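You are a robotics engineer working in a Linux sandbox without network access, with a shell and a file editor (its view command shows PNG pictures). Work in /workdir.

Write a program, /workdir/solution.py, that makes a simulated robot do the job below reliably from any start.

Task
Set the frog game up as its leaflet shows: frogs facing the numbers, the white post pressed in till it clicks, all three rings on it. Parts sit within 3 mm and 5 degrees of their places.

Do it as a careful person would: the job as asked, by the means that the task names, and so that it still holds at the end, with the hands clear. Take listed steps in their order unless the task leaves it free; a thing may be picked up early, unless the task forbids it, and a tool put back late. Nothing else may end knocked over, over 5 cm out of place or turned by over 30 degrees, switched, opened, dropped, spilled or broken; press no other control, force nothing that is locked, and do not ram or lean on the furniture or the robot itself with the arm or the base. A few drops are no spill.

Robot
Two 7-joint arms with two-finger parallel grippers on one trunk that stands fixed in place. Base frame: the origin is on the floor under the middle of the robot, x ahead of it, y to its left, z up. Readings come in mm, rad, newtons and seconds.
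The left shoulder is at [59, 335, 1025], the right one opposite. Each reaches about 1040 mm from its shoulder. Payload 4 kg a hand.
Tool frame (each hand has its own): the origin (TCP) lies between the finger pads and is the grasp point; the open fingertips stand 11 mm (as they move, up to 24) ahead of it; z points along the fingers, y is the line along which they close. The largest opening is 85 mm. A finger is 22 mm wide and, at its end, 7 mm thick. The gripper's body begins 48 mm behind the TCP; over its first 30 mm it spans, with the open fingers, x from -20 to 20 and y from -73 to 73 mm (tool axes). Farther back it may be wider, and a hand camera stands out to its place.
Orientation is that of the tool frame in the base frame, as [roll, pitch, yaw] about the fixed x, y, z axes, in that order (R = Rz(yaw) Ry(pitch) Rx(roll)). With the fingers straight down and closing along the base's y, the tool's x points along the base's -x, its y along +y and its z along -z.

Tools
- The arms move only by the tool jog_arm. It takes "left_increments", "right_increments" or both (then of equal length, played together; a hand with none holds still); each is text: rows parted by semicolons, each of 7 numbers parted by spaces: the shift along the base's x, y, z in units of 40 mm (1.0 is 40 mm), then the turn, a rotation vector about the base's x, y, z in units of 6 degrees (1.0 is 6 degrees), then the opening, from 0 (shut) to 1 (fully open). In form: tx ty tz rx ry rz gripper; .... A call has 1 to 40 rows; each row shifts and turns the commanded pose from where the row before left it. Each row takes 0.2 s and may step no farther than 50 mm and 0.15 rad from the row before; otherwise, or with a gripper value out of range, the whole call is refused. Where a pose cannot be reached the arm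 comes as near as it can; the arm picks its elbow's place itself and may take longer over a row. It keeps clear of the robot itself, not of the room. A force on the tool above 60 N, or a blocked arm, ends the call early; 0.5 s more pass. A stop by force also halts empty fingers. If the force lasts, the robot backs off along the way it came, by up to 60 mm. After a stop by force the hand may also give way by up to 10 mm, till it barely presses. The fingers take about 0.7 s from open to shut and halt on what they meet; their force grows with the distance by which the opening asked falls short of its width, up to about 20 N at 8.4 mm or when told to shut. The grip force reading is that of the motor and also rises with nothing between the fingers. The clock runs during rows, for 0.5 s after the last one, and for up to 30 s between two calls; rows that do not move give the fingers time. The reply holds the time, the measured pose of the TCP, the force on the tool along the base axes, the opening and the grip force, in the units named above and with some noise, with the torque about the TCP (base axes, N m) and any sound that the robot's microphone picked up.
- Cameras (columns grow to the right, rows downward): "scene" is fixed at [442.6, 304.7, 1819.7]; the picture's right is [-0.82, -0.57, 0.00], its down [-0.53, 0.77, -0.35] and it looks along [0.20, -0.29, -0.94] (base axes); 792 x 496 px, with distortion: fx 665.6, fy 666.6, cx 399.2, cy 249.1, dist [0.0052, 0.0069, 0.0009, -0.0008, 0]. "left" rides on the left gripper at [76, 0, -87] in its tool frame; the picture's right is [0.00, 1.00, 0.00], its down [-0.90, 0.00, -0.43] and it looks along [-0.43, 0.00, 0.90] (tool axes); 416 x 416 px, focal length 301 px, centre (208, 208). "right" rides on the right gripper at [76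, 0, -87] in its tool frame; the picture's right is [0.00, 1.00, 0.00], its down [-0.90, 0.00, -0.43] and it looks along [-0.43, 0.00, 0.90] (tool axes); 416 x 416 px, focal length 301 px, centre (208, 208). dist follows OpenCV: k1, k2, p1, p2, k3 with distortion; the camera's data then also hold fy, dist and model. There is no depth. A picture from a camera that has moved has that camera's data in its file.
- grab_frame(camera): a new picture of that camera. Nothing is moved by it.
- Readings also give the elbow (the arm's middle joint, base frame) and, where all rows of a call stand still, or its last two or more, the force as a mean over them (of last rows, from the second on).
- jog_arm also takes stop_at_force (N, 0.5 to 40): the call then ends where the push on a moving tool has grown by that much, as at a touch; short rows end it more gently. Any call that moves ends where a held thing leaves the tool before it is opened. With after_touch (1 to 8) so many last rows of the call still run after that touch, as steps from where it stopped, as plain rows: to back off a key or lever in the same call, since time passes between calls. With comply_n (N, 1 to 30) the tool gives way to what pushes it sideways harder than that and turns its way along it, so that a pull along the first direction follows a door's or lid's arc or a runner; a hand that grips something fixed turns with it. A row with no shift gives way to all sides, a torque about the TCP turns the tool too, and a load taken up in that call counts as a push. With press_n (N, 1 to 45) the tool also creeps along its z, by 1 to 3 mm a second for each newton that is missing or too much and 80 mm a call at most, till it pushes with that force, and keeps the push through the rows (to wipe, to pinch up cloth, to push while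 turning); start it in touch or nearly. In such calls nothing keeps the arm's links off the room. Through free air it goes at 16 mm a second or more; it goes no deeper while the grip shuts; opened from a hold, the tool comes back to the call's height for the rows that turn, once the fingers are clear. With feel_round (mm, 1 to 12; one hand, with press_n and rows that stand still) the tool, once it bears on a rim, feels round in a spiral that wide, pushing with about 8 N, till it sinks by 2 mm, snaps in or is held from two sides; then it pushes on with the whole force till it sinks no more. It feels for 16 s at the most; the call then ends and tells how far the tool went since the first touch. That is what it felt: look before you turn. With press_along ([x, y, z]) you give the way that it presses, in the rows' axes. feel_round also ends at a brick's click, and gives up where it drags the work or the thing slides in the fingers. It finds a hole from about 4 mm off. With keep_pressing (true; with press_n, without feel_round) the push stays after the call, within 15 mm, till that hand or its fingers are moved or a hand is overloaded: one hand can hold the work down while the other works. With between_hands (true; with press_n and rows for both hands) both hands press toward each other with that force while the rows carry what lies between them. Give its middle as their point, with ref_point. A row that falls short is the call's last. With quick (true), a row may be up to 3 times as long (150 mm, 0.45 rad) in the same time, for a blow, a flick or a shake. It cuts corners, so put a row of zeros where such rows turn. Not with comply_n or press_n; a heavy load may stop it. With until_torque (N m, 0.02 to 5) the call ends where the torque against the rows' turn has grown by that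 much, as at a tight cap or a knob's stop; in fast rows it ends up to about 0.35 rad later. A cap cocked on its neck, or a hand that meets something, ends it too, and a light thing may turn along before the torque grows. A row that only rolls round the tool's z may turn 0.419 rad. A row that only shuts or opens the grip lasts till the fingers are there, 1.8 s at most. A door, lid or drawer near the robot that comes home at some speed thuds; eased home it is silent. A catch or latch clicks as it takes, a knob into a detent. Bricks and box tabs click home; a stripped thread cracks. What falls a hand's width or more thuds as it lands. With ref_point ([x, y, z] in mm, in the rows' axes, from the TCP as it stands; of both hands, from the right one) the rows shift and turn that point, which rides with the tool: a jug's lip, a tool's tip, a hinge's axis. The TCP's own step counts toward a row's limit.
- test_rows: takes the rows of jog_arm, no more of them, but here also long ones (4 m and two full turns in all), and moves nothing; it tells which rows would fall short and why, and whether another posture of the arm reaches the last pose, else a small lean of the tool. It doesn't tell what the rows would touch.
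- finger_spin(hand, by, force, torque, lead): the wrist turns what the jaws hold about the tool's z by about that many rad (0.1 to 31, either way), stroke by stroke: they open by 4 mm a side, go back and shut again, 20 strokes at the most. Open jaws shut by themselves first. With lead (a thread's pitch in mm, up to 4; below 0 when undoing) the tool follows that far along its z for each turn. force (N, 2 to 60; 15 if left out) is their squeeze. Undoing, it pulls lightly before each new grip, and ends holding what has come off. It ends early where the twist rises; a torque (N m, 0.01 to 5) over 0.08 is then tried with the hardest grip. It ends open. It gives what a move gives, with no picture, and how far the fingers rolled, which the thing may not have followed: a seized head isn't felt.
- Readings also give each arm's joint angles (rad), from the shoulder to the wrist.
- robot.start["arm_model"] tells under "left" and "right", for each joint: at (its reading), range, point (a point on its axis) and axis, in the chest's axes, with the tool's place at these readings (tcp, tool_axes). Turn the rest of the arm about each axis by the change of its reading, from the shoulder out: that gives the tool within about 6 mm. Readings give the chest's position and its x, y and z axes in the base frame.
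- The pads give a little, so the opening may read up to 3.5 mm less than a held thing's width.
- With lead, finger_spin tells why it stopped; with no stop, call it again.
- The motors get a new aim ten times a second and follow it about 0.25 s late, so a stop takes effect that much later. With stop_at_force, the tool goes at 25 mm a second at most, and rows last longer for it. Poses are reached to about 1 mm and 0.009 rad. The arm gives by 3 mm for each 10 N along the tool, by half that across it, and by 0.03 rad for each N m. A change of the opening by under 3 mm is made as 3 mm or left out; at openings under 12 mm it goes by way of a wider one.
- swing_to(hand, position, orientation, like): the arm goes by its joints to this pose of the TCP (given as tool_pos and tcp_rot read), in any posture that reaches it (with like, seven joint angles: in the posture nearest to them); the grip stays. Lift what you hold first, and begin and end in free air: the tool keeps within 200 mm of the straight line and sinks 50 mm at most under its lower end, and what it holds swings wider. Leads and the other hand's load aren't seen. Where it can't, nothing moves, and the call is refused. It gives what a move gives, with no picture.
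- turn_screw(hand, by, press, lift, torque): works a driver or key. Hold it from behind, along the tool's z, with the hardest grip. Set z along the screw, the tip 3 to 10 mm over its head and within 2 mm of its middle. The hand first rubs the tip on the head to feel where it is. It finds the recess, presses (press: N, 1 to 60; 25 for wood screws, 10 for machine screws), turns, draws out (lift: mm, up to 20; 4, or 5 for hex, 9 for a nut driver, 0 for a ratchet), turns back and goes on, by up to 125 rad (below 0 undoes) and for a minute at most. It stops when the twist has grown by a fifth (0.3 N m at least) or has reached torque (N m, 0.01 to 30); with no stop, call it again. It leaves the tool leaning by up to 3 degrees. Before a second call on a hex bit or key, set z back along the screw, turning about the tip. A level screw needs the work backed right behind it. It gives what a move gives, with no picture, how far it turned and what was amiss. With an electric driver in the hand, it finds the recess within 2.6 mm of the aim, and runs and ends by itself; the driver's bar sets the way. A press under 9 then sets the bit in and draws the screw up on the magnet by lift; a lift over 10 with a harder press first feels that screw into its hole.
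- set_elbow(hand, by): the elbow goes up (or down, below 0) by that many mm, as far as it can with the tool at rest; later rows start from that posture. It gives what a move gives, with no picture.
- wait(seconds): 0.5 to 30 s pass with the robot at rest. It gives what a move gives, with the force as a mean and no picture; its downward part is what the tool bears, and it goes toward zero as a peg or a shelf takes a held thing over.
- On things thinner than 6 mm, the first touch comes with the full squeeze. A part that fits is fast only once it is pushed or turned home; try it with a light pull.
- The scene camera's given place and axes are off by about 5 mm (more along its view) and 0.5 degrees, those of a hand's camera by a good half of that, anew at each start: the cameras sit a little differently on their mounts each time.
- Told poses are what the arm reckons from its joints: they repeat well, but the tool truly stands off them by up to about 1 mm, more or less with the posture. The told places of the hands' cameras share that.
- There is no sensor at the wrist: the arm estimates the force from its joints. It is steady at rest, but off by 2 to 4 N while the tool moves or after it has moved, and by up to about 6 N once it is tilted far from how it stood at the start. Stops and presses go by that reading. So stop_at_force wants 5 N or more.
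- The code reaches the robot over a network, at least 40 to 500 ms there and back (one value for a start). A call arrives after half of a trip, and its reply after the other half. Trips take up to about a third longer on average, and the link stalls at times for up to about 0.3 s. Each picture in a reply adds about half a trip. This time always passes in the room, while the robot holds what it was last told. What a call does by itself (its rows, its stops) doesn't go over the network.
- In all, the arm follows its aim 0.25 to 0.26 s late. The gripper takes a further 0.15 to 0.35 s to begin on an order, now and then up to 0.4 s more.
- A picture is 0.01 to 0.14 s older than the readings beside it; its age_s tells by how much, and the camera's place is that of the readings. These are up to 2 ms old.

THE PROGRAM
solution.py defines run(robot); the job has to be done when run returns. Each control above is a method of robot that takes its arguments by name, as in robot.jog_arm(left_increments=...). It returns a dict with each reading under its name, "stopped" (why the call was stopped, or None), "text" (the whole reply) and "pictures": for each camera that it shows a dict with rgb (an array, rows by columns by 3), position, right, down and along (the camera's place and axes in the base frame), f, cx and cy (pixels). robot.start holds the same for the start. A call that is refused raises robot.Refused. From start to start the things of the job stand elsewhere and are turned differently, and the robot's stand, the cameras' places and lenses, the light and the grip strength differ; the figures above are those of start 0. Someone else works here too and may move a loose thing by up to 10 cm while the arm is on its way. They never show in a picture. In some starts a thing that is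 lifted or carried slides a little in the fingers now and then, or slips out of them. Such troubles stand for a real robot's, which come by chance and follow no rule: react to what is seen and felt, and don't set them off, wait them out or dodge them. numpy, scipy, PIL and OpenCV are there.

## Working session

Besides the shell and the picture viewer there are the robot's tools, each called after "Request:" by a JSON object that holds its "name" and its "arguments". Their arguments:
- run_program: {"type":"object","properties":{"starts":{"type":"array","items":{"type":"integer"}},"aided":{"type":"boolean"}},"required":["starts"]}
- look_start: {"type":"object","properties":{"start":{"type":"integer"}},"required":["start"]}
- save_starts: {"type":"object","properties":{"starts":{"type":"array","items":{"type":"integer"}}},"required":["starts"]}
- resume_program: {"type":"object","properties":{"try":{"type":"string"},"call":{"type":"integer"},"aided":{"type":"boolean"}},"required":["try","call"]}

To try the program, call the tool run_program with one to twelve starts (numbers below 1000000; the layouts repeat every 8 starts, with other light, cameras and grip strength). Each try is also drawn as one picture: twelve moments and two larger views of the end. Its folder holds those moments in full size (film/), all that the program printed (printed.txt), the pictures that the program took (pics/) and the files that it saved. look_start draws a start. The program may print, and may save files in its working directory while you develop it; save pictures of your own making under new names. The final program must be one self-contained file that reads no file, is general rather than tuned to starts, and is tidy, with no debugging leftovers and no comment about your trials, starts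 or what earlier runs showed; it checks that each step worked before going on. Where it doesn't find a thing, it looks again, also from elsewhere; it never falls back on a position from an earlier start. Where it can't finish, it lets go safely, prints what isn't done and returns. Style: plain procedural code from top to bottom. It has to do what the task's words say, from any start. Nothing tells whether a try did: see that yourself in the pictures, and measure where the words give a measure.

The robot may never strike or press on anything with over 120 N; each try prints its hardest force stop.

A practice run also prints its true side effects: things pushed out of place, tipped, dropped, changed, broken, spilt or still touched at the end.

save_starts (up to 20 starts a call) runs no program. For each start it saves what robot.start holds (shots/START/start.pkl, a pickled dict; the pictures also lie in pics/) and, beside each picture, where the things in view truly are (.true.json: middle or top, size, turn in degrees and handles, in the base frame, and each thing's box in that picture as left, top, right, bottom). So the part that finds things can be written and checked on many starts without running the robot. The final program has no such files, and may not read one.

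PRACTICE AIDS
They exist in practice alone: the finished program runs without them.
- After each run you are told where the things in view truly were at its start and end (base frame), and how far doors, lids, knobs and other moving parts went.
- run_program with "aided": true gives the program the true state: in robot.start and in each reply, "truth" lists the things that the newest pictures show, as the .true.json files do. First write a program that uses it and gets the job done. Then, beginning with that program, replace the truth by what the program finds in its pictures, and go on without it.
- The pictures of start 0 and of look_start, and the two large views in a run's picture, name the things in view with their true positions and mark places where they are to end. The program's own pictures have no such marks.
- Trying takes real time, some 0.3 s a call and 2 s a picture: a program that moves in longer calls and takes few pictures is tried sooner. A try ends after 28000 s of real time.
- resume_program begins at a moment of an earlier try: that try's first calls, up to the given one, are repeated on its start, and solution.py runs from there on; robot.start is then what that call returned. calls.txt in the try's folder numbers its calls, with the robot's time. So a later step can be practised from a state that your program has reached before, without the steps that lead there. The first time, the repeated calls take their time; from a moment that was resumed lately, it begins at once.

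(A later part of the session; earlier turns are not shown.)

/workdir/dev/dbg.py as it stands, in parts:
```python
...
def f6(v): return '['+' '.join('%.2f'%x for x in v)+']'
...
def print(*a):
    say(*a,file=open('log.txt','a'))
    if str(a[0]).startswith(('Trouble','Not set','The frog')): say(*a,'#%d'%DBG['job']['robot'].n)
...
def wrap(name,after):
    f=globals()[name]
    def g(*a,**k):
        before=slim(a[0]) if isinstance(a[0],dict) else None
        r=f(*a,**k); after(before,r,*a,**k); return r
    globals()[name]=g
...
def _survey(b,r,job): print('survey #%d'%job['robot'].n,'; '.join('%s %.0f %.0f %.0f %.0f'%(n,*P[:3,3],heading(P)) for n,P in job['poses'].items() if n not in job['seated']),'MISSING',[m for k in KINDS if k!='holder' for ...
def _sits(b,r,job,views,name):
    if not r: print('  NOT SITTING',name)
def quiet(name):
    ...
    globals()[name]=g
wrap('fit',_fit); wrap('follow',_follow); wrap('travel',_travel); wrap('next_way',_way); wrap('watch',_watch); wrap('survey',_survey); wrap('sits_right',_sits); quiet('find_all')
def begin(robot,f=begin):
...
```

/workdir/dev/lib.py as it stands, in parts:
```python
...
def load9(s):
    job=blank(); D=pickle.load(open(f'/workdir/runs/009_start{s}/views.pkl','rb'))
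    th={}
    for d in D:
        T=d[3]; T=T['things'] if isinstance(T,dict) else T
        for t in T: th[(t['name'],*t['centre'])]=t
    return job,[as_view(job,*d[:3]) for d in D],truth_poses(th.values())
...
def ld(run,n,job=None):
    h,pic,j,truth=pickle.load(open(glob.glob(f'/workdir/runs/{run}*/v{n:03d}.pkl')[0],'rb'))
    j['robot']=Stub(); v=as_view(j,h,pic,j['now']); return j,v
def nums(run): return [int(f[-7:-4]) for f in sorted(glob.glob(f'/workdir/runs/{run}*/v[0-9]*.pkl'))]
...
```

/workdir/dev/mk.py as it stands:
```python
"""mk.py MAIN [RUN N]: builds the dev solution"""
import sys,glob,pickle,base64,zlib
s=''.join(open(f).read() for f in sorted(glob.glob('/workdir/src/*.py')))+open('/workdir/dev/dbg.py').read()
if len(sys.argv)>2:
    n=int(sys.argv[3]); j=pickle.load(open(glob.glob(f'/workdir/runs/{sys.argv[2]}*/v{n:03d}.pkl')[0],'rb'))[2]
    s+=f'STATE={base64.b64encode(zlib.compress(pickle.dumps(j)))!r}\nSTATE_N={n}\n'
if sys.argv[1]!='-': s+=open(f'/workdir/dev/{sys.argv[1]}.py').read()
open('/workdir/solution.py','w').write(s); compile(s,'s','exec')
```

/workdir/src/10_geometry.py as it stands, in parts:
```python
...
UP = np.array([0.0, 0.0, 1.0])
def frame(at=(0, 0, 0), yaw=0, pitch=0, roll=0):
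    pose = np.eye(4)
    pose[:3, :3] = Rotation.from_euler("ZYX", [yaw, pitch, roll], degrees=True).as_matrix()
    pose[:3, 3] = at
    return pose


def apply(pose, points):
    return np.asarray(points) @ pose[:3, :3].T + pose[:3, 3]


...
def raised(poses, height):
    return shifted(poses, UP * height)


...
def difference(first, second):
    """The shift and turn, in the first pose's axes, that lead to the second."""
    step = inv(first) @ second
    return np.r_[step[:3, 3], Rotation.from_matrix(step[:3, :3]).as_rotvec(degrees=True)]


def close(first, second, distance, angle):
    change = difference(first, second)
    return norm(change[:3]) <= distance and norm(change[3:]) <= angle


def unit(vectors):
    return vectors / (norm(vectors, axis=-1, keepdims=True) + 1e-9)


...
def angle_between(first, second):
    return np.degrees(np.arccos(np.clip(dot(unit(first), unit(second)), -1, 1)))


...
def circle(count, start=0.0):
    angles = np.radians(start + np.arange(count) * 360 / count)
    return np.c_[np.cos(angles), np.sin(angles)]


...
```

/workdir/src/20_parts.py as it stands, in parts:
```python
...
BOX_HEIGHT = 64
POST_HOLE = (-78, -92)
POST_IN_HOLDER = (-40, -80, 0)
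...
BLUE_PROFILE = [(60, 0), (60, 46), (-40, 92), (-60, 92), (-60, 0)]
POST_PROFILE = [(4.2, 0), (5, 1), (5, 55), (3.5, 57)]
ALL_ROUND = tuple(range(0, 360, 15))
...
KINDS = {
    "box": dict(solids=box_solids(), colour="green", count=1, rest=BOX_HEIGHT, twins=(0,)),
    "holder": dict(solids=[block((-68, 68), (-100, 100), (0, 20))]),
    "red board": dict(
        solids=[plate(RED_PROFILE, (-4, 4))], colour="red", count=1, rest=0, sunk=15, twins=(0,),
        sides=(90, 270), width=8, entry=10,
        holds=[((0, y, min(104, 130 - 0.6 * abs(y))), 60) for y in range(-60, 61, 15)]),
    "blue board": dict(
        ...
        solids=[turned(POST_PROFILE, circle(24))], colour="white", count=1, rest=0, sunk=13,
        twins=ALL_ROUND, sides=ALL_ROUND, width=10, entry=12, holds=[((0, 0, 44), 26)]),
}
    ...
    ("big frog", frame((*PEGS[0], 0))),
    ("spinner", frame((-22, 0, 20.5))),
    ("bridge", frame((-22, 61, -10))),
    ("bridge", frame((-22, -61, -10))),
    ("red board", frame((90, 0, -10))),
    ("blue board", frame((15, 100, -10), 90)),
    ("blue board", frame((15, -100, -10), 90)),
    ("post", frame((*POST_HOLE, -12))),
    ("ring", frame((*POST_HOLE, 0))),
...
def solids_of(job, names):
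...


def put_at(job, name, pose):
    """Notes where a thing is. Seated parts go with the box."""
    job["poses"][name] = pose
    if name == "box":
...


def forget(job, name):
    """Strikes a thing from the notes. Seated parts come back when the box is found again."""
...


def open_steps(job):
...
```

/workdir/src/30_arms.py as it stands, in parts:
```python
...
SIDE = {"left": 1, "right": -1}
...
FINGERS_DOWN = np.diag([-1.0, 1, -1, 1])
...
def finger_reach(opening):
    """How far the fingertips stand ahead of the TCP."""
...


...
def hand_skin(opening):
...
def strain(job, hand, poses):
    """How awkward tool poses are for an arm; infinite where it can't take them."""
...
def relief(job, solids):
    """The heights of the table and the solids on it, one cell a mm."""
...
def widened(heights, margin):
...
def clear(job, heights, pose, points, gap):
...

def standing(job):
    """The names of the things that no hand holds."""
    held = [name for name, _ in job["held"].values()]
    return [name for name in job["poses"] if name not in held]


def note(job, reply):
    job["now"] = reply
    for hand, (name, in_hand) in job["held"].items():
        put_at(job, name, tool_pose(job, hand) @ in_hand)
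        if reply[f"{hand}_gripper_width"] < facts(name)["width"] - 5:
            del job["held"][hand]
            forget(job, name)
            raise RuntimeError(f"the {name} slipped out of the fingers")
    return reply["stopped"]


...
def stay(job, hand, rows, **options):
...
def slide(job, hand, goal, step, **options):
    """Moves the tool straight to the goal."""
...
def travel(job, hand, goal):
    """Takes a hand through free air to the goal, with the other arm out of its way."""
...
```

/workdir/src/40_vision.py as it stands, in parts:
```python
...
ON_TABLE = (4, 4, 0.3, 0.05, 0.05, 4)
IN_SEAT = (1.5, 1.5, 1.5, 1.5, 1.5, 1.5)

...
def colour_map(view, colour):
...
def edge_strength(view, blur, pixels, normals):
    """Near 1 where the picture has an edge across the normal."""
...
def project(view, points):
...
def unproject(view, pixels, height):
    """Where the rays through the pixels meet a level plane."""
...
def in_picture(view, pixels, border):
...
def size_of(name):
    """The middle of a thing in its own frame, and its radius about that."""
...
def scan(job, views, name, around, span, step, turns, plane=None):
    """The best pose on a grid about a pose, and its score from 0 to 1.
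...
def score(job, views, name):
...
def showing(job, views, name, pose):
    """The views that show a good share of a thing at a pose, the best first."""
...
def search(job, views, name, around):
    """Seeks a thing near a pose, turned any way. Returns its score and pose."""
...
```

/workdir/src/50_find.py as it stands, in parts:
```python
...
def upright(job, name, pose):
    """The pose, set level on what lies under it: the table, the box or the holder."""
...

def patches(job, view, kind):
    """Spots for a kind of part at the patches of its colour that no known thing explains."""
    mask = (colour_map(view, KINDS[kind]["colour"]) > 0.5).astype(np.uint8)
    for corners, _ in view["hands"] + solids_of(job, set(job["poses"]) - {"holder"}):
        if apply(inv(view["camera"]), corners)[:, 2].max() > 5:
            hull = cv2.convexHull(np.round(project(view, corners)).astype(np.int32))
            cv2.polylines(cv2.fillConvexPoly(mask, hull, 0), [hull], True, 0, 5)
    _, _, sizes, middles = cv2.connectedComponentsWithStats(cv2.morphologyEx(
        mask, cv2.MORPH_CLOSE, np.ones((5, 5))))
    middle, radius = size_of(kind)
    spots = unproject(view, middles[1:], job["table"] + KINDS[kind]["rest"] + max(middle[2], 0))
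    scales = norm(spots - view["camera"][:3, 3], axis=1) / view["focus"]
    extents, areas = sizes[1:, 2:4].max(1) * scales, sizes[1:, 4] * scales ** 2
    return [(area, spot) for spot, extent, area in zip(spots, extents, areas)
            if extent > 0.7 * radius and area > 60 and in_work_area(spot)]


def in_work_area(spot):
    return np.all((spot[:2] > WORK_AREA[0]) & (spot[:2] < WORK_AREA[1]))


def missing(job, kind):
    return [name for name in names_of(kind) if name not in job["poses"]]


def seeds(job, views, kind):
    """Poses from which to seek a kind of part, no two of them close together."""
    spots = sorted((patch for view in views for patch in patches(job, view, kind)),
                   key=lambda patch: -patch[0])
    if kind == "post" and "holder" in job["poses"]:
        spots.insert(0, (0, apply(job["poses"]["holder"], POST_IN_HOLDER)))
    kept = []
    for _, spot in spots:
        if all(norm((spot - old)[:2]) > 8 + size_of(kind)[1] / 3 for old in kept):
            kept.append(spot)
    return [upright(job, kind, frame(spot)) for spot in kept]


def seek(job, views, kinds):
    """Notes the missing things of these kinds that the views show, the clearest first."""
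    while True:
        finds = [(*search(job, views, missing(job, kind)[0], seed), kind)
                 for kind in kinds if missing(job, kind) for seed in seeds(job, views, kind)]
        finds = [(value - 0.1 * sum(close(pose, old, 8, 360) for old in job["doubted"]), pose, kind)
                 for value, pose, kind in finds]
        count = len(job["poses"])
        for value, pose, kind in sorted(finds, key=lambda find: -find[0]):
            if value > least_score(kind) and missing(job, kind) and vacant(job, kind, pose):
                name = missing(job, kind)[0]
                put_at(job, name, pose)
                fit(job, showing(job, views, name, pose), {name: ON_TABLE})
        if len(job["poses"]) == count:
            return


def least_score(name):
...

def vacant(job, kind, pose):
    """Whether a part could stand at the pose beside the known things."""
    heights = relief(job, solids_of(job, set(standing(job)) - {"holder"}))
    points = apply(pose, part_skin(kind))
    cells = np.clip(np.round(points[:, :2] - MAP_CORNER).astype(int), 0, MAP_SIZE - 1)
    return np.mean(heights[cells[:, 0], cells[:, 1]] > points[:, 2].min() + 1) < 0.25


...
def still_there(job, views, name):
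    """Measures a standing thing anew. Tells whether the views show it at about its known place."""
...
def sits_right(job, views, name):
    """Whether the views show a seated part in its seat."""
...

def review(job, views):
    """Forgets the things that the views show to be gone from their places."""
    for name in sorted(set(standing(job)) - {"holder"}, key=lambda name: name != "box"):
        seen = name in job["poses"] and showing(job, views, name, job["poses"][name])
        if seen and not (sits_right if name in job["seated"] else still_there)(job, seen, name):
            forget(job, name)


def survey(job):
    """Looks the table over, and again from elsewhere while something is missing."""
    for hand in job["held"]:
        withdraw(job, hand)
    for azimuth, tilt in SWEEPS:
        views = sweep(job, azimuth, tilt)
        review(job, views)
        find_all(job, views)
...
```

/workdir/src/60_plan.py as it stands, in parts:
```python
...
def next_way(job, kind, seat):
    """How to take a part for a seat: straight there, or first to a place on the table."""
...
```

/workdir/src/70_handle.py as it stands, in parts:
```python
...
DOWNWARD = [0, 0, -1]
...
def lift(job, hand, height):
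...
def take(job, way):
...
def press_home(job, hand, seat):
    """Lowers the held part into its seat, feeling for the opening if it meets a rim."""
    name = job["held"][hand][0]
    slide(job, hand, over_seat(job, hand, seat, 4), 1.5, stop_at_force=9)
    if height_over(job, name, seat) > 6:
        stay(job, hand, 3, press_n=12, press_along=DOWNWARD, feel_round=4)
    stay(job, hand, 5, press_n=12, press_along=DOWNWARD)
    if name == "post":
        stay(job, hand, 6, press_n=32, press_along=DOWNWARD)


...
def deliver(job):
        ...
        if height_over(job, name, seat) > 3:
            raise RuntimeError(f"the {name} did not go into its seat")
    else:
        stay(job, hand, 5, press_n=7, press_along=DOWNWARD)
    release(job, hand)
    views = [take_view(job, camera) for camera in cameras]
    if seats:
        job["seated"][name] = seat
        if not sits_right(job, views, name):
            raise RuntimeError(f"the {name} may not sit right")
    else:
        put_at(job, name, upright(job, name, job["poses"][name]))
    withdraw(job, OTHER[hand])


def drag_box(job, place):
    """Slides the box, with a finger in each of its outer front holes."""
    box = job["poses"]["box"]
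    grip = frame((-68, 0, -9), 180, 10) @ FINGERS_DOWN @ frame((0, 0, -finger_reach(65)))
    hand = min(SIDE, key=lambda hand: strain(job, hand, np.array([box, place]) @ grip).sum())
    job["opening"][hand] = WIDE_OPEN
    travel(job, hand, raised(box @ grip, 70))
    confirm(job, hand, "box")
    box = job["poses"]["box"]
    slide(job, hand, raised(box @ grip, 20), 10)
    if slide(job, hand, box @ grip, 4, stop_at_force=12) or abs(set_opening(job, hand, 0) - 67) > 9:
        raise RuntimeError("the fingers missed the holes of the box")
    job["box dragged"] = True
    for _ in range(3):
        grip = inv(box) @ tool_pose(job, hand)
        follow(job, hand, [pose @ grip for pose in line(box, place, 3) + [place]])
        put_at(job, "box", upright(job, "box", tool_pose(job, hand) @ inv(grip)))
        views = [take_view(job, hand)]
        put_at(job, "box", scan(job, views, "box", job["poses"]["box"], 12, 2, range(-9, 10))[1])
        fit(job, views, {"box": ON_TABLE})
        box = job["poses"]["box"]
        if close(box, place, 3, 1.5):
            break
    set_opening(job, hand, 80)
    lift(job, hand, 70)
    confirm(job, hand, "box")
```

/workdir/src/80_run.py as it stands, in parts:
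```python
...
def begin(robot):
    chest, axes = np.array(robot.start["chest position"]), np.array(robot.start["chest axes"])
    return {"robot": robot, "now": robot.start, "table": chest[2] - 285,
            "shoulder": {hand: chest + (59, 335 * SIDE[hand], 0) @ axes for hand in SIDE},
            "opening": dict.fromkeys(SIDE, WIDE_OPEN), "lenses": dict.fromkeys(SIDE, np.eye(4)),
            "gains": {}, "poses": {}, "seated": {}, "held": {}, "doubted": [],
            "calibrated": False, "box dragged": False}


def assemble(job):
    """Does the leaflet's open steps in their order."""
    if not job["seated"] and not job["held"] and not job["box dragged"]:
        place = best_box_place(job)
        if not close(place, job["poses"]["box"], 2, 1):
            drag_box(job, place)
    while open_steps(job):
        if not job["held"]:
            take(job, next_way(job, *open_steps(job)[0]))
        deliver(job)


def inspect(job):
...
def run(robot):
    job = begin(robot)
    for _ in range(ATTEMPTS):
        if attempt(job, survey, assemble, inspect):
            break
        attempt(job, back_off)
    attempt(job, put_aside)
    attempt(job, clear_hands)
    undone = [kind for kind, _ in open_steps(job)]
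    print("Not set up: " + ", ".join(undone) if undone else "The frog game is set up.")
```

View /workdir/runs/016_start0/film.png

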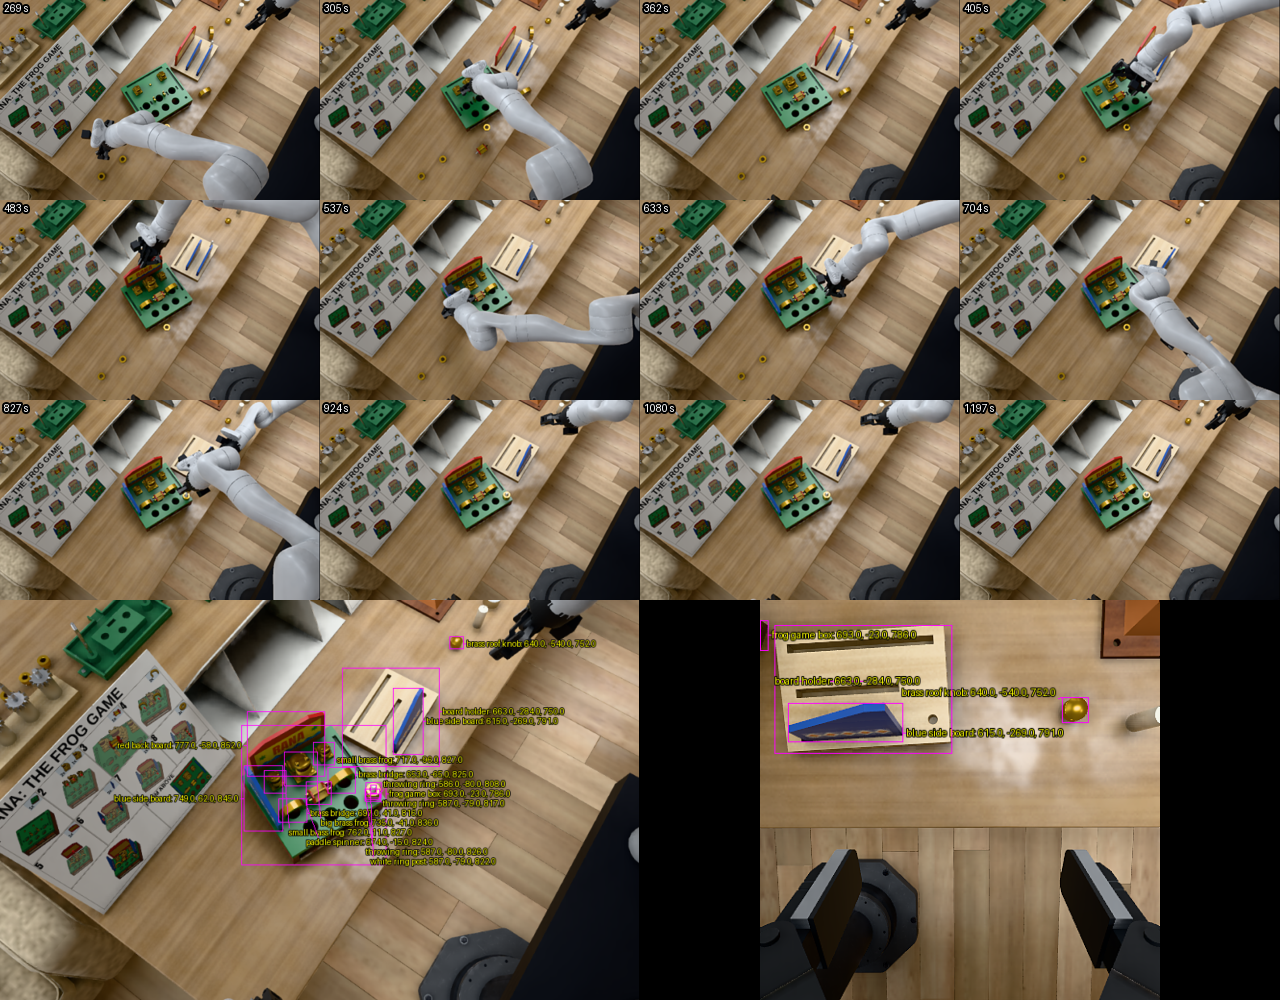

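```bash
cd /workdir; cat > dev/ed.py <<'E'
def sub(p,a,b):
    p='/workdir/src/'+[f for f in __import__('os').listdir('/workdir/src') if f.startswith(str(p))][0]
    s=open(p).read(); assert s.count(a)==1,(p,a,s.count(a)); open(p,'w').write(s.replace(a,b))
def redef(p,name,new):
    """replaces the def `name` by the text"""
    import re
    p='/workdir/src/'+[f for f in __import__('os').listdir('/workdir/src') if f.startswith(str(p))][0]
    s=open(p).read(); i=s.index('def %s('%name); m=re.compile(r'\n\n\n(?=\S)|\n*\Z').search(s,i)
    open(p,'w').write((s[:i]+new.strip('\n')+s[m.start():]) if new else s[:i]+s[m.end():])
E
python - <<'E'
exec(open('/workdir/dev/ed.py').read())
sub(20,'frame((-22, 0, 20.5))','frame((-22, 0, 20))')
sub(20,'frame((-22, 61, -10))','frame((-22, 61, -9.5))'); sub(20,'frame((-22, -61, -10))','frame((-22, -61, -9.5))')
sub(20,'(90, 0, -10)','(90, 0, -11)'); sub(20,'(15, 100, -10)','(15, 100, -11)'); sub(20,'(15, -100, -10)','(15, -100, -11)')
sub(20,'(*POST_HOLE, -12)','(*POST_HOLE, -10.5)'); sub(20,'(5, 55), (3.5, 57)]','(5, 54), (3.5, 56)]')
sub(20,'sides=(90, 270), width=8, entry=10,\n        holds=[((0, y, min','sides=(90, 270), width=8, entry=11,\n        holds=[((0, y, min')
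sub(20,'sides=(90, 270), width=8, entry=10,','sides=(90, 270), width=8, entry=11,')
sub(20,'width=10, entry=12','width=10, entry=11')
sub(30,'''    job["now"] = reply
''','''    job["now"] = reply
    job["clicked"] |= "post" in {*job["seated"], *held_names(job)} and "snap" in reply["text"]
''')
redef(30,'standing','''
def held_names(job):
    return [name for name, _ in job["held"].values()]


def standing(job):
    return [name for name in job["poses"] if name not in held_names(job)]
''')
redef(50,'patches','''
def patches(job, view, kind):
    """Areas and poses for a kind of part at patches of its colour that nothing known explains."""
    mask = (colour_map(view, KINDS[kind]["colour"]) > 0.5).astype(np.uint8)
    for corners, _ in view["hands"] + solids_of(job, set(job["poses"]) - {"holder", "box"}):
        if apply(inv(view["camera"]), corners)[:, 2].min() > 5:
            hull = cv2.convexHull(np.round(project(view, corners)).astype(np.int32))
            cv2.polylines(cv2.fillConvexPoly(mask, hull, 0), [hull], True, 0, 5)
    _, _, sizes, middles = cv2.connectedComponentsWithStats(cv2.morphologyEx(
        mask, cv2.MORPH_CLOSE, np.ones((5, 5))))
    middle, radius = size_of(kind)
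    found = []
    for size, pixel in zip(sizes[1:], middles[1:]):
        for ground in job["table"] + np.array([BOX_HEIGHT, 0]):
            level = ground + KINDS[kind]["rest"]
            spot = unproject(view, pixel[None], level + max(middle[2], 0))[0]
            pose, scale = upright(job, kind, frame(spot)), norm(spot - view["camera"][:3, 3]) / view["focus"]
            if abs(pose[2, 3] - level) < BOX_HEIGHT / 2:
                if size[2:4].max() * scale > 0.7 * radius and size[4] * scale ** 2 > 60 and in_work_area(spot):
                    found.append((size[4] * scale ** 2, pose))
                break
    return found
''')
redef(50,'seeds','''
def seeds(job, views, kind):
    """Poses from which to seek a kind of part, no two of them close together."""
    found = [patch for view in views for patch in patches(job, view, kind)]
    kept = []
    if kind == "post" and "holder" in job["poses"]:
        kept.append(upright(job, kind, job["poses"]["holder"] @ frame(POST_IN_HOLDER)))
    for _, pose in sorted(found, key=lambda patch: -patch[0]):
        if not any(close(pose, old, 8 + size_of(kind)[1] / 3, 360) for old in kept):
            kept.append(pose)
    return kept
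''')
sub(50,'''            if value > least_score(kind) and missing(job, kind) and vacant(job, kind, pose):
''','''            if (value > least_score(kind) and missing(job, kind) and vacant(job, kind, pose)
                    and (kind != "ring" or bore_score(views, pose) > 0.25)):
''')
sub(50,'def vacant(','''def bore_score(views, pose):
    """How clearly the views show the rim of a ring's hole, which tells it from other round things."""
    rim = [apply(pose, np.c_[radius * circle(24), np.full(24, 9)]) for radius in (7.5, 8)]
    strengths = [0]
    for view in views:
        inner, outer = project(view, rim[0]), project(view, rim[1])
        if in_picture(view, inner, 5).all():
            strengths.append(edge_strength(view, 1, inner[None], unit(outer - inner)).mean())
    return max(strengths)


def vacant(''')
redef(50,'sits_right','''
def check_seat(job, views, name):
    """Strikes a part from the seated ones if the views show it beside its seat, or not at all."""
    seat = job["poses"]["box"] @ job["seated"][name]
    in_seat = max(scan(job, views, name, raised(seat, height), 1.5, 0.75, [0])[0] for height in (-1, 0, 1))
    _, pose = max((scan(job, views, name, raised(seat, height), 9, 1.5, (-6, 0, 6))
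                   for height in (0, 5, 10)), key=lambda find: find[0])
    put_at(job, name, pose)
    fit(job, views, {name: ASKEW})
    value = score(job, views, name)
    if max(value, in_seat) < 0.6 * least_score(name):
        forget(job, name)
    elif value > in_seat + 0.1 and not close(seat, job["poses"][name], 3.5, 5):
        del job["seated"][name]
    else:
        put_at(job, name, seat)
''')
redef(50,'review','''
def review(job, views):
    """Measures the known things anew, and forgets those that are gone from their places."""
    for name in sorted(set(standing(job)) - {"holder"}, key=lambda name: name != "box"):
        seen = name in job["poses"] and showing(job, views, name, job["poses"][name])
        if seen and name not in job["seated"] and not still_there(job, seen, name):
            forget(job, name)
        elif seen and name in job["seated"] and not covered(job, name):
            check_seat(job, seen, name)


def covered(job, name):
    """Whether a ring lies on top of a seated part."""
    return any(close(raised(job["seated"][name], 9), seat, 1, 360) for seat in job["seated"].values())
''')
sub(40,'IN_SEAT = (1.5, 1.5, 1.5, 1.5, 1.5, 1.5)','ASKEW = (3, 3, 3, 3, 3, 3)')
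sub(70,'''    if name == "post":
        stay(job, hand, 6, press_n=32, press_along=DOWNWARD)
''','')
sub(70,'''        if not sits_right(job, views, name):
            raise RuntimeError(f"the {name} may not sit right")
''','''        check_seat(job, views, name)
        if name not in job["seated"]:
            raise RuntimeError(f"the {name} has left its seat")
''')
sub(70,'def drag_box(','''def click_post(job):
    """Presses on the seated post's top with shut fingers, harder each time, till it clicks."""
    top = job["poses"]["post"] @ frame((0, 0, POST_PROFILE[-1][1]))
    tips = [frame(top[:3, 3], yaw, lean) @ FINGERS_DOWN @ frame((0, 0, -finger_reach(0)))
            for yaw, lean in product(range(0, 360, 15), (0, 8))]
    heights = widened(relief(job, solids_of(job, set(job["poses"]) - {"post"})), 5)
    hand, tip = min(product(SIDE, tips), key=lambda option: strain(job, *option) + np.radians(
        angle_between(option[1][:3, 2], -UP)) + 100 * (not clear(job, heights, option[1], hand_skin(0), 6)))
    job["opening"][hand] = 0
    travel(job, hand, raised(tip, 30))
    for force in (22, 33, 42):
        slide(job, hand, raised(tip, 5), 5)
        slide(job, hand, raised(tip, -3), 1.5, stop_at_force=8)
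        stay(job, hand, 4, press_n=force, press_along=DOWNWARD)
        if job["clicked"]:
            break
    lift(job, hand, 30)


def drag_box(''')
sub(80,'''        if not job["held"]:
            take(job, next_way(job, *open_steps(job)[0]))
''','''        if not job["held"]:
            if open_steps(job)[0][0] == "ring" and not job["clicked"]:
                click_post(job)
            take(job, next_way(job, *open_steps(job)[0]))
''')
sub(80,'"calibrated": False,','"calibrated": False, "clicked": False,')
sub(80,'''open_steps(job)]
''','''open_steps(job)] + ["the post's click"] * (not job["clicked"])
''')
p='/workdir/dev/dbg.py'; s=open(p).read()
s=s.replace("def _sits(b,r,job,views,name):\n    if not r: print('  NOT SITTING',name)","def _sits(b,r,job,views,name):\n    if name not in job['seated']: print('  NOT SITTING',name)").replace("wrap('sits_right'","wrap('check_seat'")
open(p,'w').write(s)
E
cat > dev/t4.py <<'E'
exec(open('dev/lib.py').read())
# bore scores + seat checks on run 016
N=nums('016'); print(N)
for grp in ([n for n in N if 375<n<=391],[n for n in N if 391<n<=405],[n for n in N if 405<n<=418]):
    V=[ld('016',n)[1] for n in grp]; j=ld('016',grp[-1])[0]
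    P=search(j,V,'ring 2',frame((640,-540,740))); print(grp,'knob',round(P[0],2),round(bore_score(V,P[1]),2))
for s in (1,2,9,10):
    job,V,T=load9(s); V=V[:4]
    print(s,[(round(P[0],2),round(bore_score(V,P[1]),2)) for P in [search(job,V,'ring 1',T[n]) for n in T if 'ring' in n]+[search(job,V,'ring 1',frame((640,-540,740)))]])
j,v=ld('016',375); V=[v,ld('016',[n for n in N if n<375][-1])[1]]
def ff(job,views,leeway,*a,f=fit):
    b=dict(job['poses']); f(job,views,leeway,*a)
    for n in leeway: print(n,round(score(job,views,n),2),f6(difference(job['poses']['box']@job['seated'][n] if n in job['seated'] else b[n],job['poses'][n])))
fit=ff; t=time.time(); review(j,V); print(time.time()-t,[n for n in j['poses'] if n not in j['seated']],[k for k,_ in open_steps(j)])
E
python dev/t4.py
```

```text
[258, 266, 267, 271, 272, 278, 279, 282, 283, 286, 295, 296, 300, 301, 306, 307, 310, 311, 315, 323, 324, 328, 329, 334, 335, 338, 339, 342, 352, 353, 357, 358, 363, 364, 367, 368, 371, 375, 379, 382, 384, 386, 389, 391, 393, 395, 397, 399, 403, 405, 407, 409, 411, 413, 415, 418, 422, 425, 427, 429, 432, 434, 436, 438, 440, 442, 446, 448, 450, 452, 454, 456, 458, 461]
[379, 382, 384, 386, 389, 391] knob 0.66 0.45
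[393, 395, 397, 399, 403, 405] knob 0.71 0.5
[407, 409, 411, 413, 415, 418] knob 0.66 0.57
1 [(np.float64(0.66), np.float64(0.8)), (np.float64(0.73), np.float64(0.82)), (np.float64(0.58), np.float64(0.7)), (np.float64(0.7), np.float64(0.28))]
2 [(np.float64(0.76), np.float64(0.86)), (np.float64(0.76), np.float64(0.87)), (np.float64(0.62), np.float64(0.76)), (np.float64(0.66), np.float64(0.31))]
9 [(np.float64(0.61), np.float64(0.8)), (np.float64(0.65), np.float64(0.81)), (np.float64(0.54), np.float64(0.85)), (np.float64(0.71), np.float64(0.55))]
10 [(np.float64(0.76), np.float64(0.85)), (np.float64(0.77), np.float64(0.89)), (np.float64(0.66), np.float64(0.87)), (np.float64(0.66), np.float64(0.34))]
box 0.89 [0.46 -0.08 -0.01 -0.01 -0.01 -0.00]
blue board 1 0.73 [-0.22 -6.73 4.72 -5.39 0.16 0.10]
small frog 1 0.6 [1.06 0.89 -1.64 0.81 0.81 1.40]
small frog 2 0.68 [1.21 -0.71 -1.62 -0.27 0.64 -1.35]
bridge 2 0.67 [-2.87 -4.81 5.54 0.10 0.33 -0.95]
big frog 0.6 [2.11 -0.64 -2.70 -0.19 1.48 -0.26]
red board 0.79 [0.41 0.37 -1.17 -0.04 -0.11 0.01]
ring 3 0.73 [-0.02 -1.59 -1.12 -0.56 0.88 0.12]
post 0.67 [0.21 0.33 1.88 -0.53 -0.18 6.05]
blue board 2 0.15 [3.93 -9.28 -4.84 1.93 1.55 7.18]
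spinner 0.66 [0.77 0.59 -2.11 0.96 -9.12 -0.01]
bridge 1 0.69 [1.15 -0.33 -1.16 -1.45 1.06 0.03]
3.9790592193603516 ['box', 'blue board 1', 'bridge 2', 'holder'] ['bridge', 'blue board', 'blue board', 'post']
```

```bash
cd /workdir; python - <<'E'
exec(open('/workdir/dev/ed.py').read())
sub(50,'job["poses"][name], 3.5, 5)','job["poses"][name], 3.5, 360)')
redef(50,'bore_score','''
def bore_score(views, pose):
    """How clearly the views show the rim of a ring's hole, which tells it from other round things."""
    rim = [apply(pose, np.c_[radius * circle(24), np.full(24, 9)]) for radius in (7.5, 8)]
    strengths = []
    for view in views:
        inner, outer = project(view, rim[0]), project(view, rim[1])
        strengths.append(edge_strength(view, 1, inner[None], unit(outer - inner)).mean())
    return np.mean(strengths)
''')
sub(50,'bore_score(views, pose) > 0.25','bore_score(showing(job, views, kind, pose), pose) > 0.45')
E
sed -i 's/bore_score(V,P\[1\])/float(bore_score(showing(job if "job" in globals() else j,V,"ring 2",P[1]),P[1]))/; s/round(P\[0\],2)/round(float(P[0]),2)/' dev/t4.py; python dev/t4.py | sed -n 2,8p; python dev/mk.py -
```

```text
[379, 382, 384, 386, 389, 391] knob 0.66 0.45
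[393, 395, 397, 399, 403, 405] knob 0.71 0.5
[407, 409, 411, 413, 415, 418] knob 0.66 0.57
1 [(0.66, 0.8), (0.73, 0.8), (0.58, 0.34), (0.7, 0.28)]
2 [(0.76, 0.77), (0.76, 0.85), (0.62, 0.63), (0.66, 0.31)]
9 [(0.61, 0.78), (0.65, 0.77), (0.54, 0.41), (0.71, 0.55)]
10 [(0.76, 0.86), (0.77, 0.87), (0.66, 0.75), (0.66, 0.34)]
```

Request:
{"name": "run_program", "arguments": {"starts": [1]}}

```text
start 1: the program ran to its end; ended at 1411 s after 559 calls; force stops 0; side effects: none; picture: runs/017_start1/film.png
truly, at the start (base frame, mm): frog game box middle [719.0, -14.0, 786.0], turned -69.0 degrees; red back board middle [745.0, -269.0, 804.0], turned -69.0 degrees; blue side board middle [690.0, -269.0, 791.0], turned -69.0 degrees; brass bridge middle [547.0, -154.0, 761.0], turned -99.0 degrees; blue side board middle [641.0, -287.0, 791.0], turned -69.0 degrees; brass bridge middle [545.0, -352.0, 761.0], turned -74.0 degrees; big brass frog middle [782.0, 205.0, 772.0], turned -90.0 degrees; small brass frog middle [764.0, 274.0, 763.0], turned -80.0 degrees; small brass frog middle [711.0, 158.0, 763.0], turned -99.0 degrees; paddle spinner middle [632.0, 358.0, 755.0], turned -100.0 degrees; throwing ring middle [710.0, 297.0, 744.0], turned -72.0 degrees; throwing ring middle [638.0, 274.0, 744.0], turned -128.0 degrees; throwing ring middle [563.0, 193.0, 744.0], turned -76.0 degrees; white ring post middle [688.0, -377.0, 775.0], turned -69.0 degrees
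truly, at the end (base frame, mm): frog game box middle [674.0, -29.0, 786.0], turned -77.0 degrees; red back board middle [763.0, -9.0, 852.0], turned -77.0 degrees; blue side board middle [669.0, 72.0, 839.0], turned 13.0 degrees; brass bridge middle [641.0, 26.0, 816.0], turned -78.0 degrees; blue side board middle [712.0, -123.0, 839.0], turned 13.0 degrees; brass bridge middle [667.0, -93.0, 816.0], turned -78.0 degrees; big brass frog middle [719.0, -19.0, 836.0], turned -77.0 degrees; small brass frog middle [736.0, -74.0, 827.0], turned -77.0 degrees; small brass frog middle [711.0, 38.0, 827.0], turned -77.0 degrees; paddle spinner middle [654.0, -34.0, 824.0], turned -77.0 degrees; throwing ring middle [619.0, -137.0, 808.0], turned -68.0 degrees; throwing ring middle [620.0, -136.0, 817.0], turned -124.0 degrees; throwing ring middle [621.0, -137.0, 826.0], turned -99.0 degrees; white ring post middle [619.0, -135.0, 822.0], turned -62.0 degrees; brass roof knob middle [640.0, -540.0, 752.0], turned -90.0 degrees; board holder middle [697.0, -288.0, 750.0], turned -69.0 degrees
Trouble: the bridge 1 did not go into its seat. #181
Trouble: the blue board 1 did not go into its seat. #281
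Trouble: the blue board 1 did not go into its seat. #303
Trouble: the blue board 1 did not go into its seat. #325
Trouble: the blue board 1 did not go into its seat. #347
Trouble: the blue board 1 did not go into its seat. #369
Trouble: the blue board 1 did not go into its seat. #391
Trouble: the blue board 1 did not go into its seat. #413
The frog game is set up. #559
```

```bash
cd /workdir; grep -v "^  #[0-9]* fit [a-z]* *[a-z]* *[0-9]* *0.[0-9]* \[[^;]*$" runs/017_start1/log.txt | sed 's/; box 0.\([0-9]*\) .*/; box .\1/; s/stopped in row 3 (.* hand): it sank and bears again, or is held from two sides/SANK/' | cut -c1-170 | head -130
```

```text
  #20 odd posture left [-35.  94. -97.  74.  49.  52.  32.] [584.  64.  36.] 320
    #23 swing [('hand', 'left')] [-1.0, -1.3, -1.9] 85.1 
  #29 odd posture right [-34.  68. -72.  82.  28.  39.  15.] [553.  51.  18.] 232
    #32 swing [('hand', 'right')] [-1.6, -2.5, 0.9] 85.1 
  #34 fit box 0.80 [-0.07 -0.36 0.54 -0.01 0.01 0.13]; left[3.53 0.44 4.01 -0.18 0.13 -0.23]; right[-1.59 3.00 -3.16 0.03 -0.23 -0.16]
survey #34 box 720 -15 804 21; red board 746 -270 746 21; holder 697 -288 741 21; blue board 1 641 -288 745 21; blue board 2 690 -270 745 21; post 688 -378 747 30; ring 1
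== small frog 2 left cost 1.0  t 189.2 call 46
  NO WATCHER
  #56 fit small frog 2 0.87 [-0.08 -0.81 -0.74 0.13 0.50 -0.41]; box .78
  #60 fit small frog 2 0.87 [0.24 0.35 -0.44 0.01 -0.20 0.01]; box .76
    #63 off seat [0.12 0.04 3.64 0.12 -0.26 0.41] [-1.2, -1.3, -2.5]
    #64 jog_a [('press', 12)] [-7.5, 1.9, 10.7] 30.5 
    #64 off seat [0.38 -0.07 1.04 0.13 -0.67 0.41] [-7.5, 1.9, 10.7]
  #65 fit small frog 2 0.84 [-0.38 -0.21 -0.05 0.15 1.56 -0.07]; box .74
== small frog 1 left cost 0.3  t 230.5 call 68
  NO WATCHER
  #77 fit small frog 1 0.82 [-1.97 -0.50 -0.62 0.09 2.19 -0.24]; box .78
  #81 fit small frog 1 0.80 [-1.95 -0.38 -1.71 -0.11 0.79 -0.28]; box .78
    #84 off seat [0.35 -0.73 9.43 0.02 -0.30 -0.06] [-2.5, -1.6, 2.7]
    #85 jog_a [('press', 12), ('feel_', 4)] [-1.0, -0.9, -1.1] 30.5 the left went: [-2.0, 0.0, -9.4] | SANK
    #85 off seat [-1.30 -0.40 -0.20 -0.03 -0.82 0.21] [-1.0, -0.9, -1.1]
    #86 jog_a [('press', 12)] [-6.6, 1.9, 11.5] 30.5 
    #86 off seat [-1.00 -0.53 -0.33 -0.08 -1.28 0.30] [-6.6, 1.9, 11.5]
  #87 fit small frog 1 0.84 [-0.46 0.26 -4.46 0.03 -2.62 0.16]; box .74
== big frog left cost 2.5  t 269.0 call 90
  NO WATCHER
  #99 fit big frog 0.80 [-1.00 -0.14 -0.33 0.25 0.36 0.12]; box .78
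  #103 fit big frog 0.83 [-0.02 -0.18 0.22 0.09 -0.02 0.07]; box .74
    #106 off seat [0.28 0.31 3.37 -0.24 0.28 -0.06] [-1.7, -2.3, -4.2]
    #107 jog_a [('press', 12)] [-6.3, -0.7, 8.4] 45.9 
    #107 off seat [0.50 -0.35 0.59 -0.13 -0.13 -0.01] [-6.3, -0.7, 8.4]
  #108 fit big frog 0.84 [-0.29 -0.14 0.22 0.21 0.63 0.01]; box .75
== spinner left cost 2.0  t 303.9 call 111
  NO WATCHER
  #120 fit spinner 0.48 [-1.34 0.30 3.36 -0.17 -0.45 0.13]; box .75
  #124 fit spinner 0.50 [-0.41 0.29 0.81 -0.01 -4.35 -0.25]; box .80
    #127 off seat [0.70 0.19 4.26 -0.10 0.28 0.46] [-1.9, -3.2, -1.0]
    #128 jog_a [('press', 12)] [-6.2, -0.7, 10.1] 55.7 
    #128 off seat [0.18 0.95 -2.13 0.11 0.57 0.44] [-6.2, -0.7, 10.1]
  #129 fit spinner 0.64 [1.31 -0.78 -5.11 -0.32 -0.18 0.01]; box .79
== bridge 2 right cost 0.4  t 347.6 call 132
  #142 odd posture left [-50.  98. -51. 118.  75. -37.  66.] [383.  93. 110.] 309
  #144 fit bridge 2 0.63 [0.43 0.07 0.41 0.48 -0.51 -0.08]; box .68
  #149 fit bridge 2 0.65 [0.43 4.12 -1.11 10.05 -0.27 0.03]; box .68
    #152 off seat [0.20 0.65 4.04 0.09 0.01 -0.34] [-2.4, -2.4, -0.6]
    #153 jog_a [('press', 12)] [-2.9, -1.6, 8.7] 16.0 
    #153 off seat [-0.38 -3.51 -2.49 -0.31 0.21 -0.10] [-2.9, -1.6, 8.7]
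  #155 fit bridge 2 0.78 [-0.71 -1.39 -2.13 -2.05 0.23 -0.06]; box .68
    #161 swing [('hand', 'left')] [-1.6, -1.0, -1.9] 85.1 
== bridge 1 right cost 0.8  t 411.4 call 161
  NO WATCHER
  #171 fit bridge 1 0.67 [0.91 1.17 -1.07 1.00 -0.50 0.33]; box .78
  #175 fit bridge 1 0.65 [-0.18 -0.06 -0.98 -0.38 -0.24 -0.16]; box .74
    #178 jog_a [('stop_', 9)] [-0.4, -2.6, 1.3] 15.7 stopped in row 6 (right hand): the force on the tool changed by as much as was asked; the commanded pose now lies on 
    #178 off seat [-0.18 5.32 13.06 0.54 -0.13 0.20] [-0.4, -2.6, 1.3]
    #179 jog_a [('press', 12), ('feel_', 4)] [0.5, -1.6, 7.5] 16.0 the right went: [-1.8, -0.6, -1.6]
    #179 off seat [-0.72 5.21 11.51 0.76 -1.22 -0.54] [0.5, -1.6, 7.5]
    #180 jog_a [('press', 12)] [0.0, -2.1, 11.6] 15.7 
    #180 off seat [0.23 5.23 11.02 0.76 -1.45 -0.58] [0.0, -2.1, 11.6]
  #181 fit bridge 1 0.76 [0.23 0.63 -4.70 0.37 -0.30 0.15]; box .73
Trouble: the bridge 1 did not go into its seat.
survey #190 box 675 -29 804 13; red board 746 -270 746 21; holder 697 -288 741 21; blue board 1 641 -288 745 21; blue board 2 690 -270 745 21; post 688 -378 747 30; ring 
  NO WATCHER
  #193 fit bridge 1 0.88 [0.06 1.25 -6.30 -2.89 0.03 0.13]; box .74
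  #197 fit bridge 1 0.81 [0.12 -0.54 0.34 -0.71 0.13 0.07]; box .78
    #200 off seat [0.25 0.97 4.60 0.31 0.11 0.06] [-1.6, 0.6, 1.0]
    #201 jog_a [('press', 12)] [-2.6, -2.8, 9.9] 15.7 
    #201 off seat [0.88 -1.97 1.40 0.31 -0.23 -0.01] [-2.6, -2.8, 9.9]
  #202 fit bridge 1 0.77 [-0.31 -2.41 1.56 -2.27 0.67 -0.14]; box .74
== red board left cost 2.6  t 521.5 call 205
  #217 fit red board 0.85 [0.07 -0.04 -0.18 -0.07 -0.36 -0.09]; box .87
  #222 fit red board 0.85 [0.15 -0.23 -0.23 0.03 -0.08 0.04]; box .87
    #225 off seat [0.19 -0.07 3.12 0.04 -0.10 0.04] [3.4, -2.0, -1.5]
    #226 jog_a [('press', 12)] [1.5, -0.7, 11.0] 8.1 
    #226 off seat [0.88 -1.34 -0.15 -0.54 -0.29 0.14] [1.5, -0.7, 11.0]
  #228 fit red board 0.85 [-0.32 1.06 0.38 0.61 0.12 -0.07]; box .89
== blue board 2 right cost 0.7  t 579.6 call 233
  #245 fit blue board 2 0.75 [-1.00 0.96 0.70 0.12 0.69 -0.24]; box .65
  #250 fit blue board 2 0.70 [-0.58 -0.08 0.06 -0.11 0.48 -0.17]; box .72
    #253 off seat [0.18 -0.85 10.97 -0.37 0.13 0.12] [-2.1, -1.9, 6.6]
    #254 jog_a [('press', 12), ('feel_', 4)] [-1.9, 0.0, -0.7] 8.1 the right went: [-0.1, -3.7, -11.4] | SANK
    #254 off seat [-1.71 -1.79 -0.09 -1.93 -1.29 -0.62] [-1.9, 0.0, -0.7]
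    #255 jog_a [('press', 12)] [-6.8, -3.3, 11.8] 8.1 
    #255 off seat [-1.39 -2.21 -0.36 -2.22 -1.24 -0.64] [-6.8, -3.3, 11.8]
  #257 fit blue board 2 0.69 [0.39 -0.59 -0.46 -0.71 -0.43 0.17]; box .72
== blue board 1 right cost 0.8  t 643.6 call 262
  NO WATCHER
  #271 fit blue board 1 0.80 [0.03 -7.05 -3.54 -4.39 -0.09 -0.12]; box .18
  #275 fit blue board 1 0.80 [0.16 -5.87 -4.17 -3.11 -0.20 -0.15]; box .15
    #278 jog_a [('stop_', 9)] [-0.6, -1.2, 0.4] 8.1 stopped in row 7 (right hand): the force on the tool changed by as much as was asked; the commanded pose now lies on t
    #278 off seat [0.03 -1.07 11.48 -0.61 -0.20 -0.08] [-0.6, -1.2, 0.4]
    #279 jog_a [('press', 12), ('feel_', 4)] [2.2, 5.0, 6.9] 8.1 the right went: [0.8, -1.4, -0.8]
    #279 off seat [-0.93 -2.66 10.91 -1.41 -0.99 -0.36] [2.2, 5.0, 6.9]
    #280 jog_a [('press', 12)] [0.7, 5.0, 11.4] 8.1 
    #280 off seat [-0.99 -2.41 10.62 -1.58 -1.04 -0.39] [0.7, 5.0, 11.4]
  #281 fit blue board 1 0.81 [0.02 -7.48 -3.52 -4.49 -0.09 0.10]; box .00
Trouble: the blue board 1 did not go into its seat.
survey #290 box 675 -29 805 13; holder 697 -288 741 21; blue board 1 513 -399 947 90; post 688 -378 747 30; ring 1 563 192 740 8; ring 2 638 274 740 2; ring 3 709 296 740
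  NO WATCHER
  #293 fit blue board 1 0.81 [-0.05 -4.03 -1.91 -2.49 0.07 0.29]; box .17
  #297 fit blue board 1 0.82 [0.07 -1.82 -0.78 -1.00 0.00 0.02]; box .15
    #300 off seat [0.02 -0.29 9.96 -0.47 0.43 0.29] [-4.1, -0.4, 6.8]
    #301 jog_a [('press', 12), ('feel_', 4)] [-2.3, -2.7, 1.9] 8.1 the right went: [-1.6, -0.3, -7.5] | SANK
    #301 off seat [0.47 4.07 2.29 2.40 0.45 0.13] [-2.3, -2.7, 1.9]
    #302 jog_a [('press', 12)] [-6.2, -4.0, 11.5] 8.1 
    #302 off seat [0.40 3.25 2.09 2.11 0.49 -0.01] [-6.2, -4.0, 11.5]
  #303 fit blue board 1 0.80 [-0.02 -6.68 -4.00 -3.59 -0.13 -0.04]; box .19
Trouble: the blue board 1 did not go into its seat.
survey #312 box 675 -29 804 13; holder 697 -288 741 21; blue board 1 511 -400 952 90; post 688 -378 747 30; ring 1 563 192 740 11; ring 2 638 274 740 4; ring 3 709 297 74
  NO WATCHER
  #315 fit blue board 1 0.81 [0.13 -5.29 -1.06 -4.06 0.04 0.02]; box .00
  #319 fit blue board 1 0.82 [0.22 -7.64 -3.08 -4.83 0.09 0.04]; box .15
    #322 jog_a [('stop_', 9)] [-2.3, -2.8, 2.2] 8.1 stopped in row 7 (right hand): the force on the tool changed by as much as was asked; the commanded pose now lies on t
    #322 off seat [0.24 -0.52 10.98 -0.58 -0.09 -0.11] [-2.3, -2.8, 2.2]
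    #323 jog_a [('press', 12), ('feel_', 4)] [0.2, 3.9, 3.9] 8.1 the right went: [2.3, -0.3, -0.8]
    #323 off seat [-0.29 -3.33 10.20 -1.21 -0.45 -0.01] [0.2, 3.9, 3.9]
    #324 jog_a [('press', 12)] [-3.4, 2.2, 11.8] 8.1 
    #324 off seat [-0.22 -3.55 10.02 -1.55 -0.69 -0.15] [-3.4, 2.2, 11.8]
  #325 fit blue board 1 0.85 [0.11 -11.57 -6.44 -6.95 -0.27 -0.24]; box .00
Trouble: the blue board 1 did not go into its seat.
survey #334 box 675 -28 804 13; holder 697 -288 741 21; blue board 1 508 -398 957 90; post 688 -378 747 30; ring 1 563 192 740 16; ring 2 638 274 740 -2; ring 3 709 296 7
  NO WATCHER
  #337 fit blue board 1 0.79 [-0.06 -6.86 -4.20 -4.06 0.05 0.35]; box .00
  #341 fit blue board 1 0.81 [0.09 -5.07 -3.13 -3.00 -0.11 -0.04]; box .15
    #344 jog_a [('stop_', 9)] [-0.8, -0.8, 2.8] 8.1 stopped in row 7 (right hand): the force on the tool changed by as much as was asked; the commanded pose now lies on t
    #344 off seat [-0.01 -0.88 11.01 -0.76 -0.25 -0.15] [-0.8, -0.8, 2.8]
    #345 jog_a [('press', 12), ('feel_', 4)] [-7.2, -5.5, 10.0] 8.1 the right went: [-3.2, 1.0, -1.7]
    #345 off seat [1.09 1.15 8.64 -1.28 0.40 -0.79] [-7.2, -5.5, 10.0]
    #346 jog_a [('press', 12)] [-6.7, -5.0, 12.1] 8.1 
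    #346 off seat [1.08 0.64 8.64 -1.28 0.40 -0.79] [-6.7, -5.0, 12.1]
```

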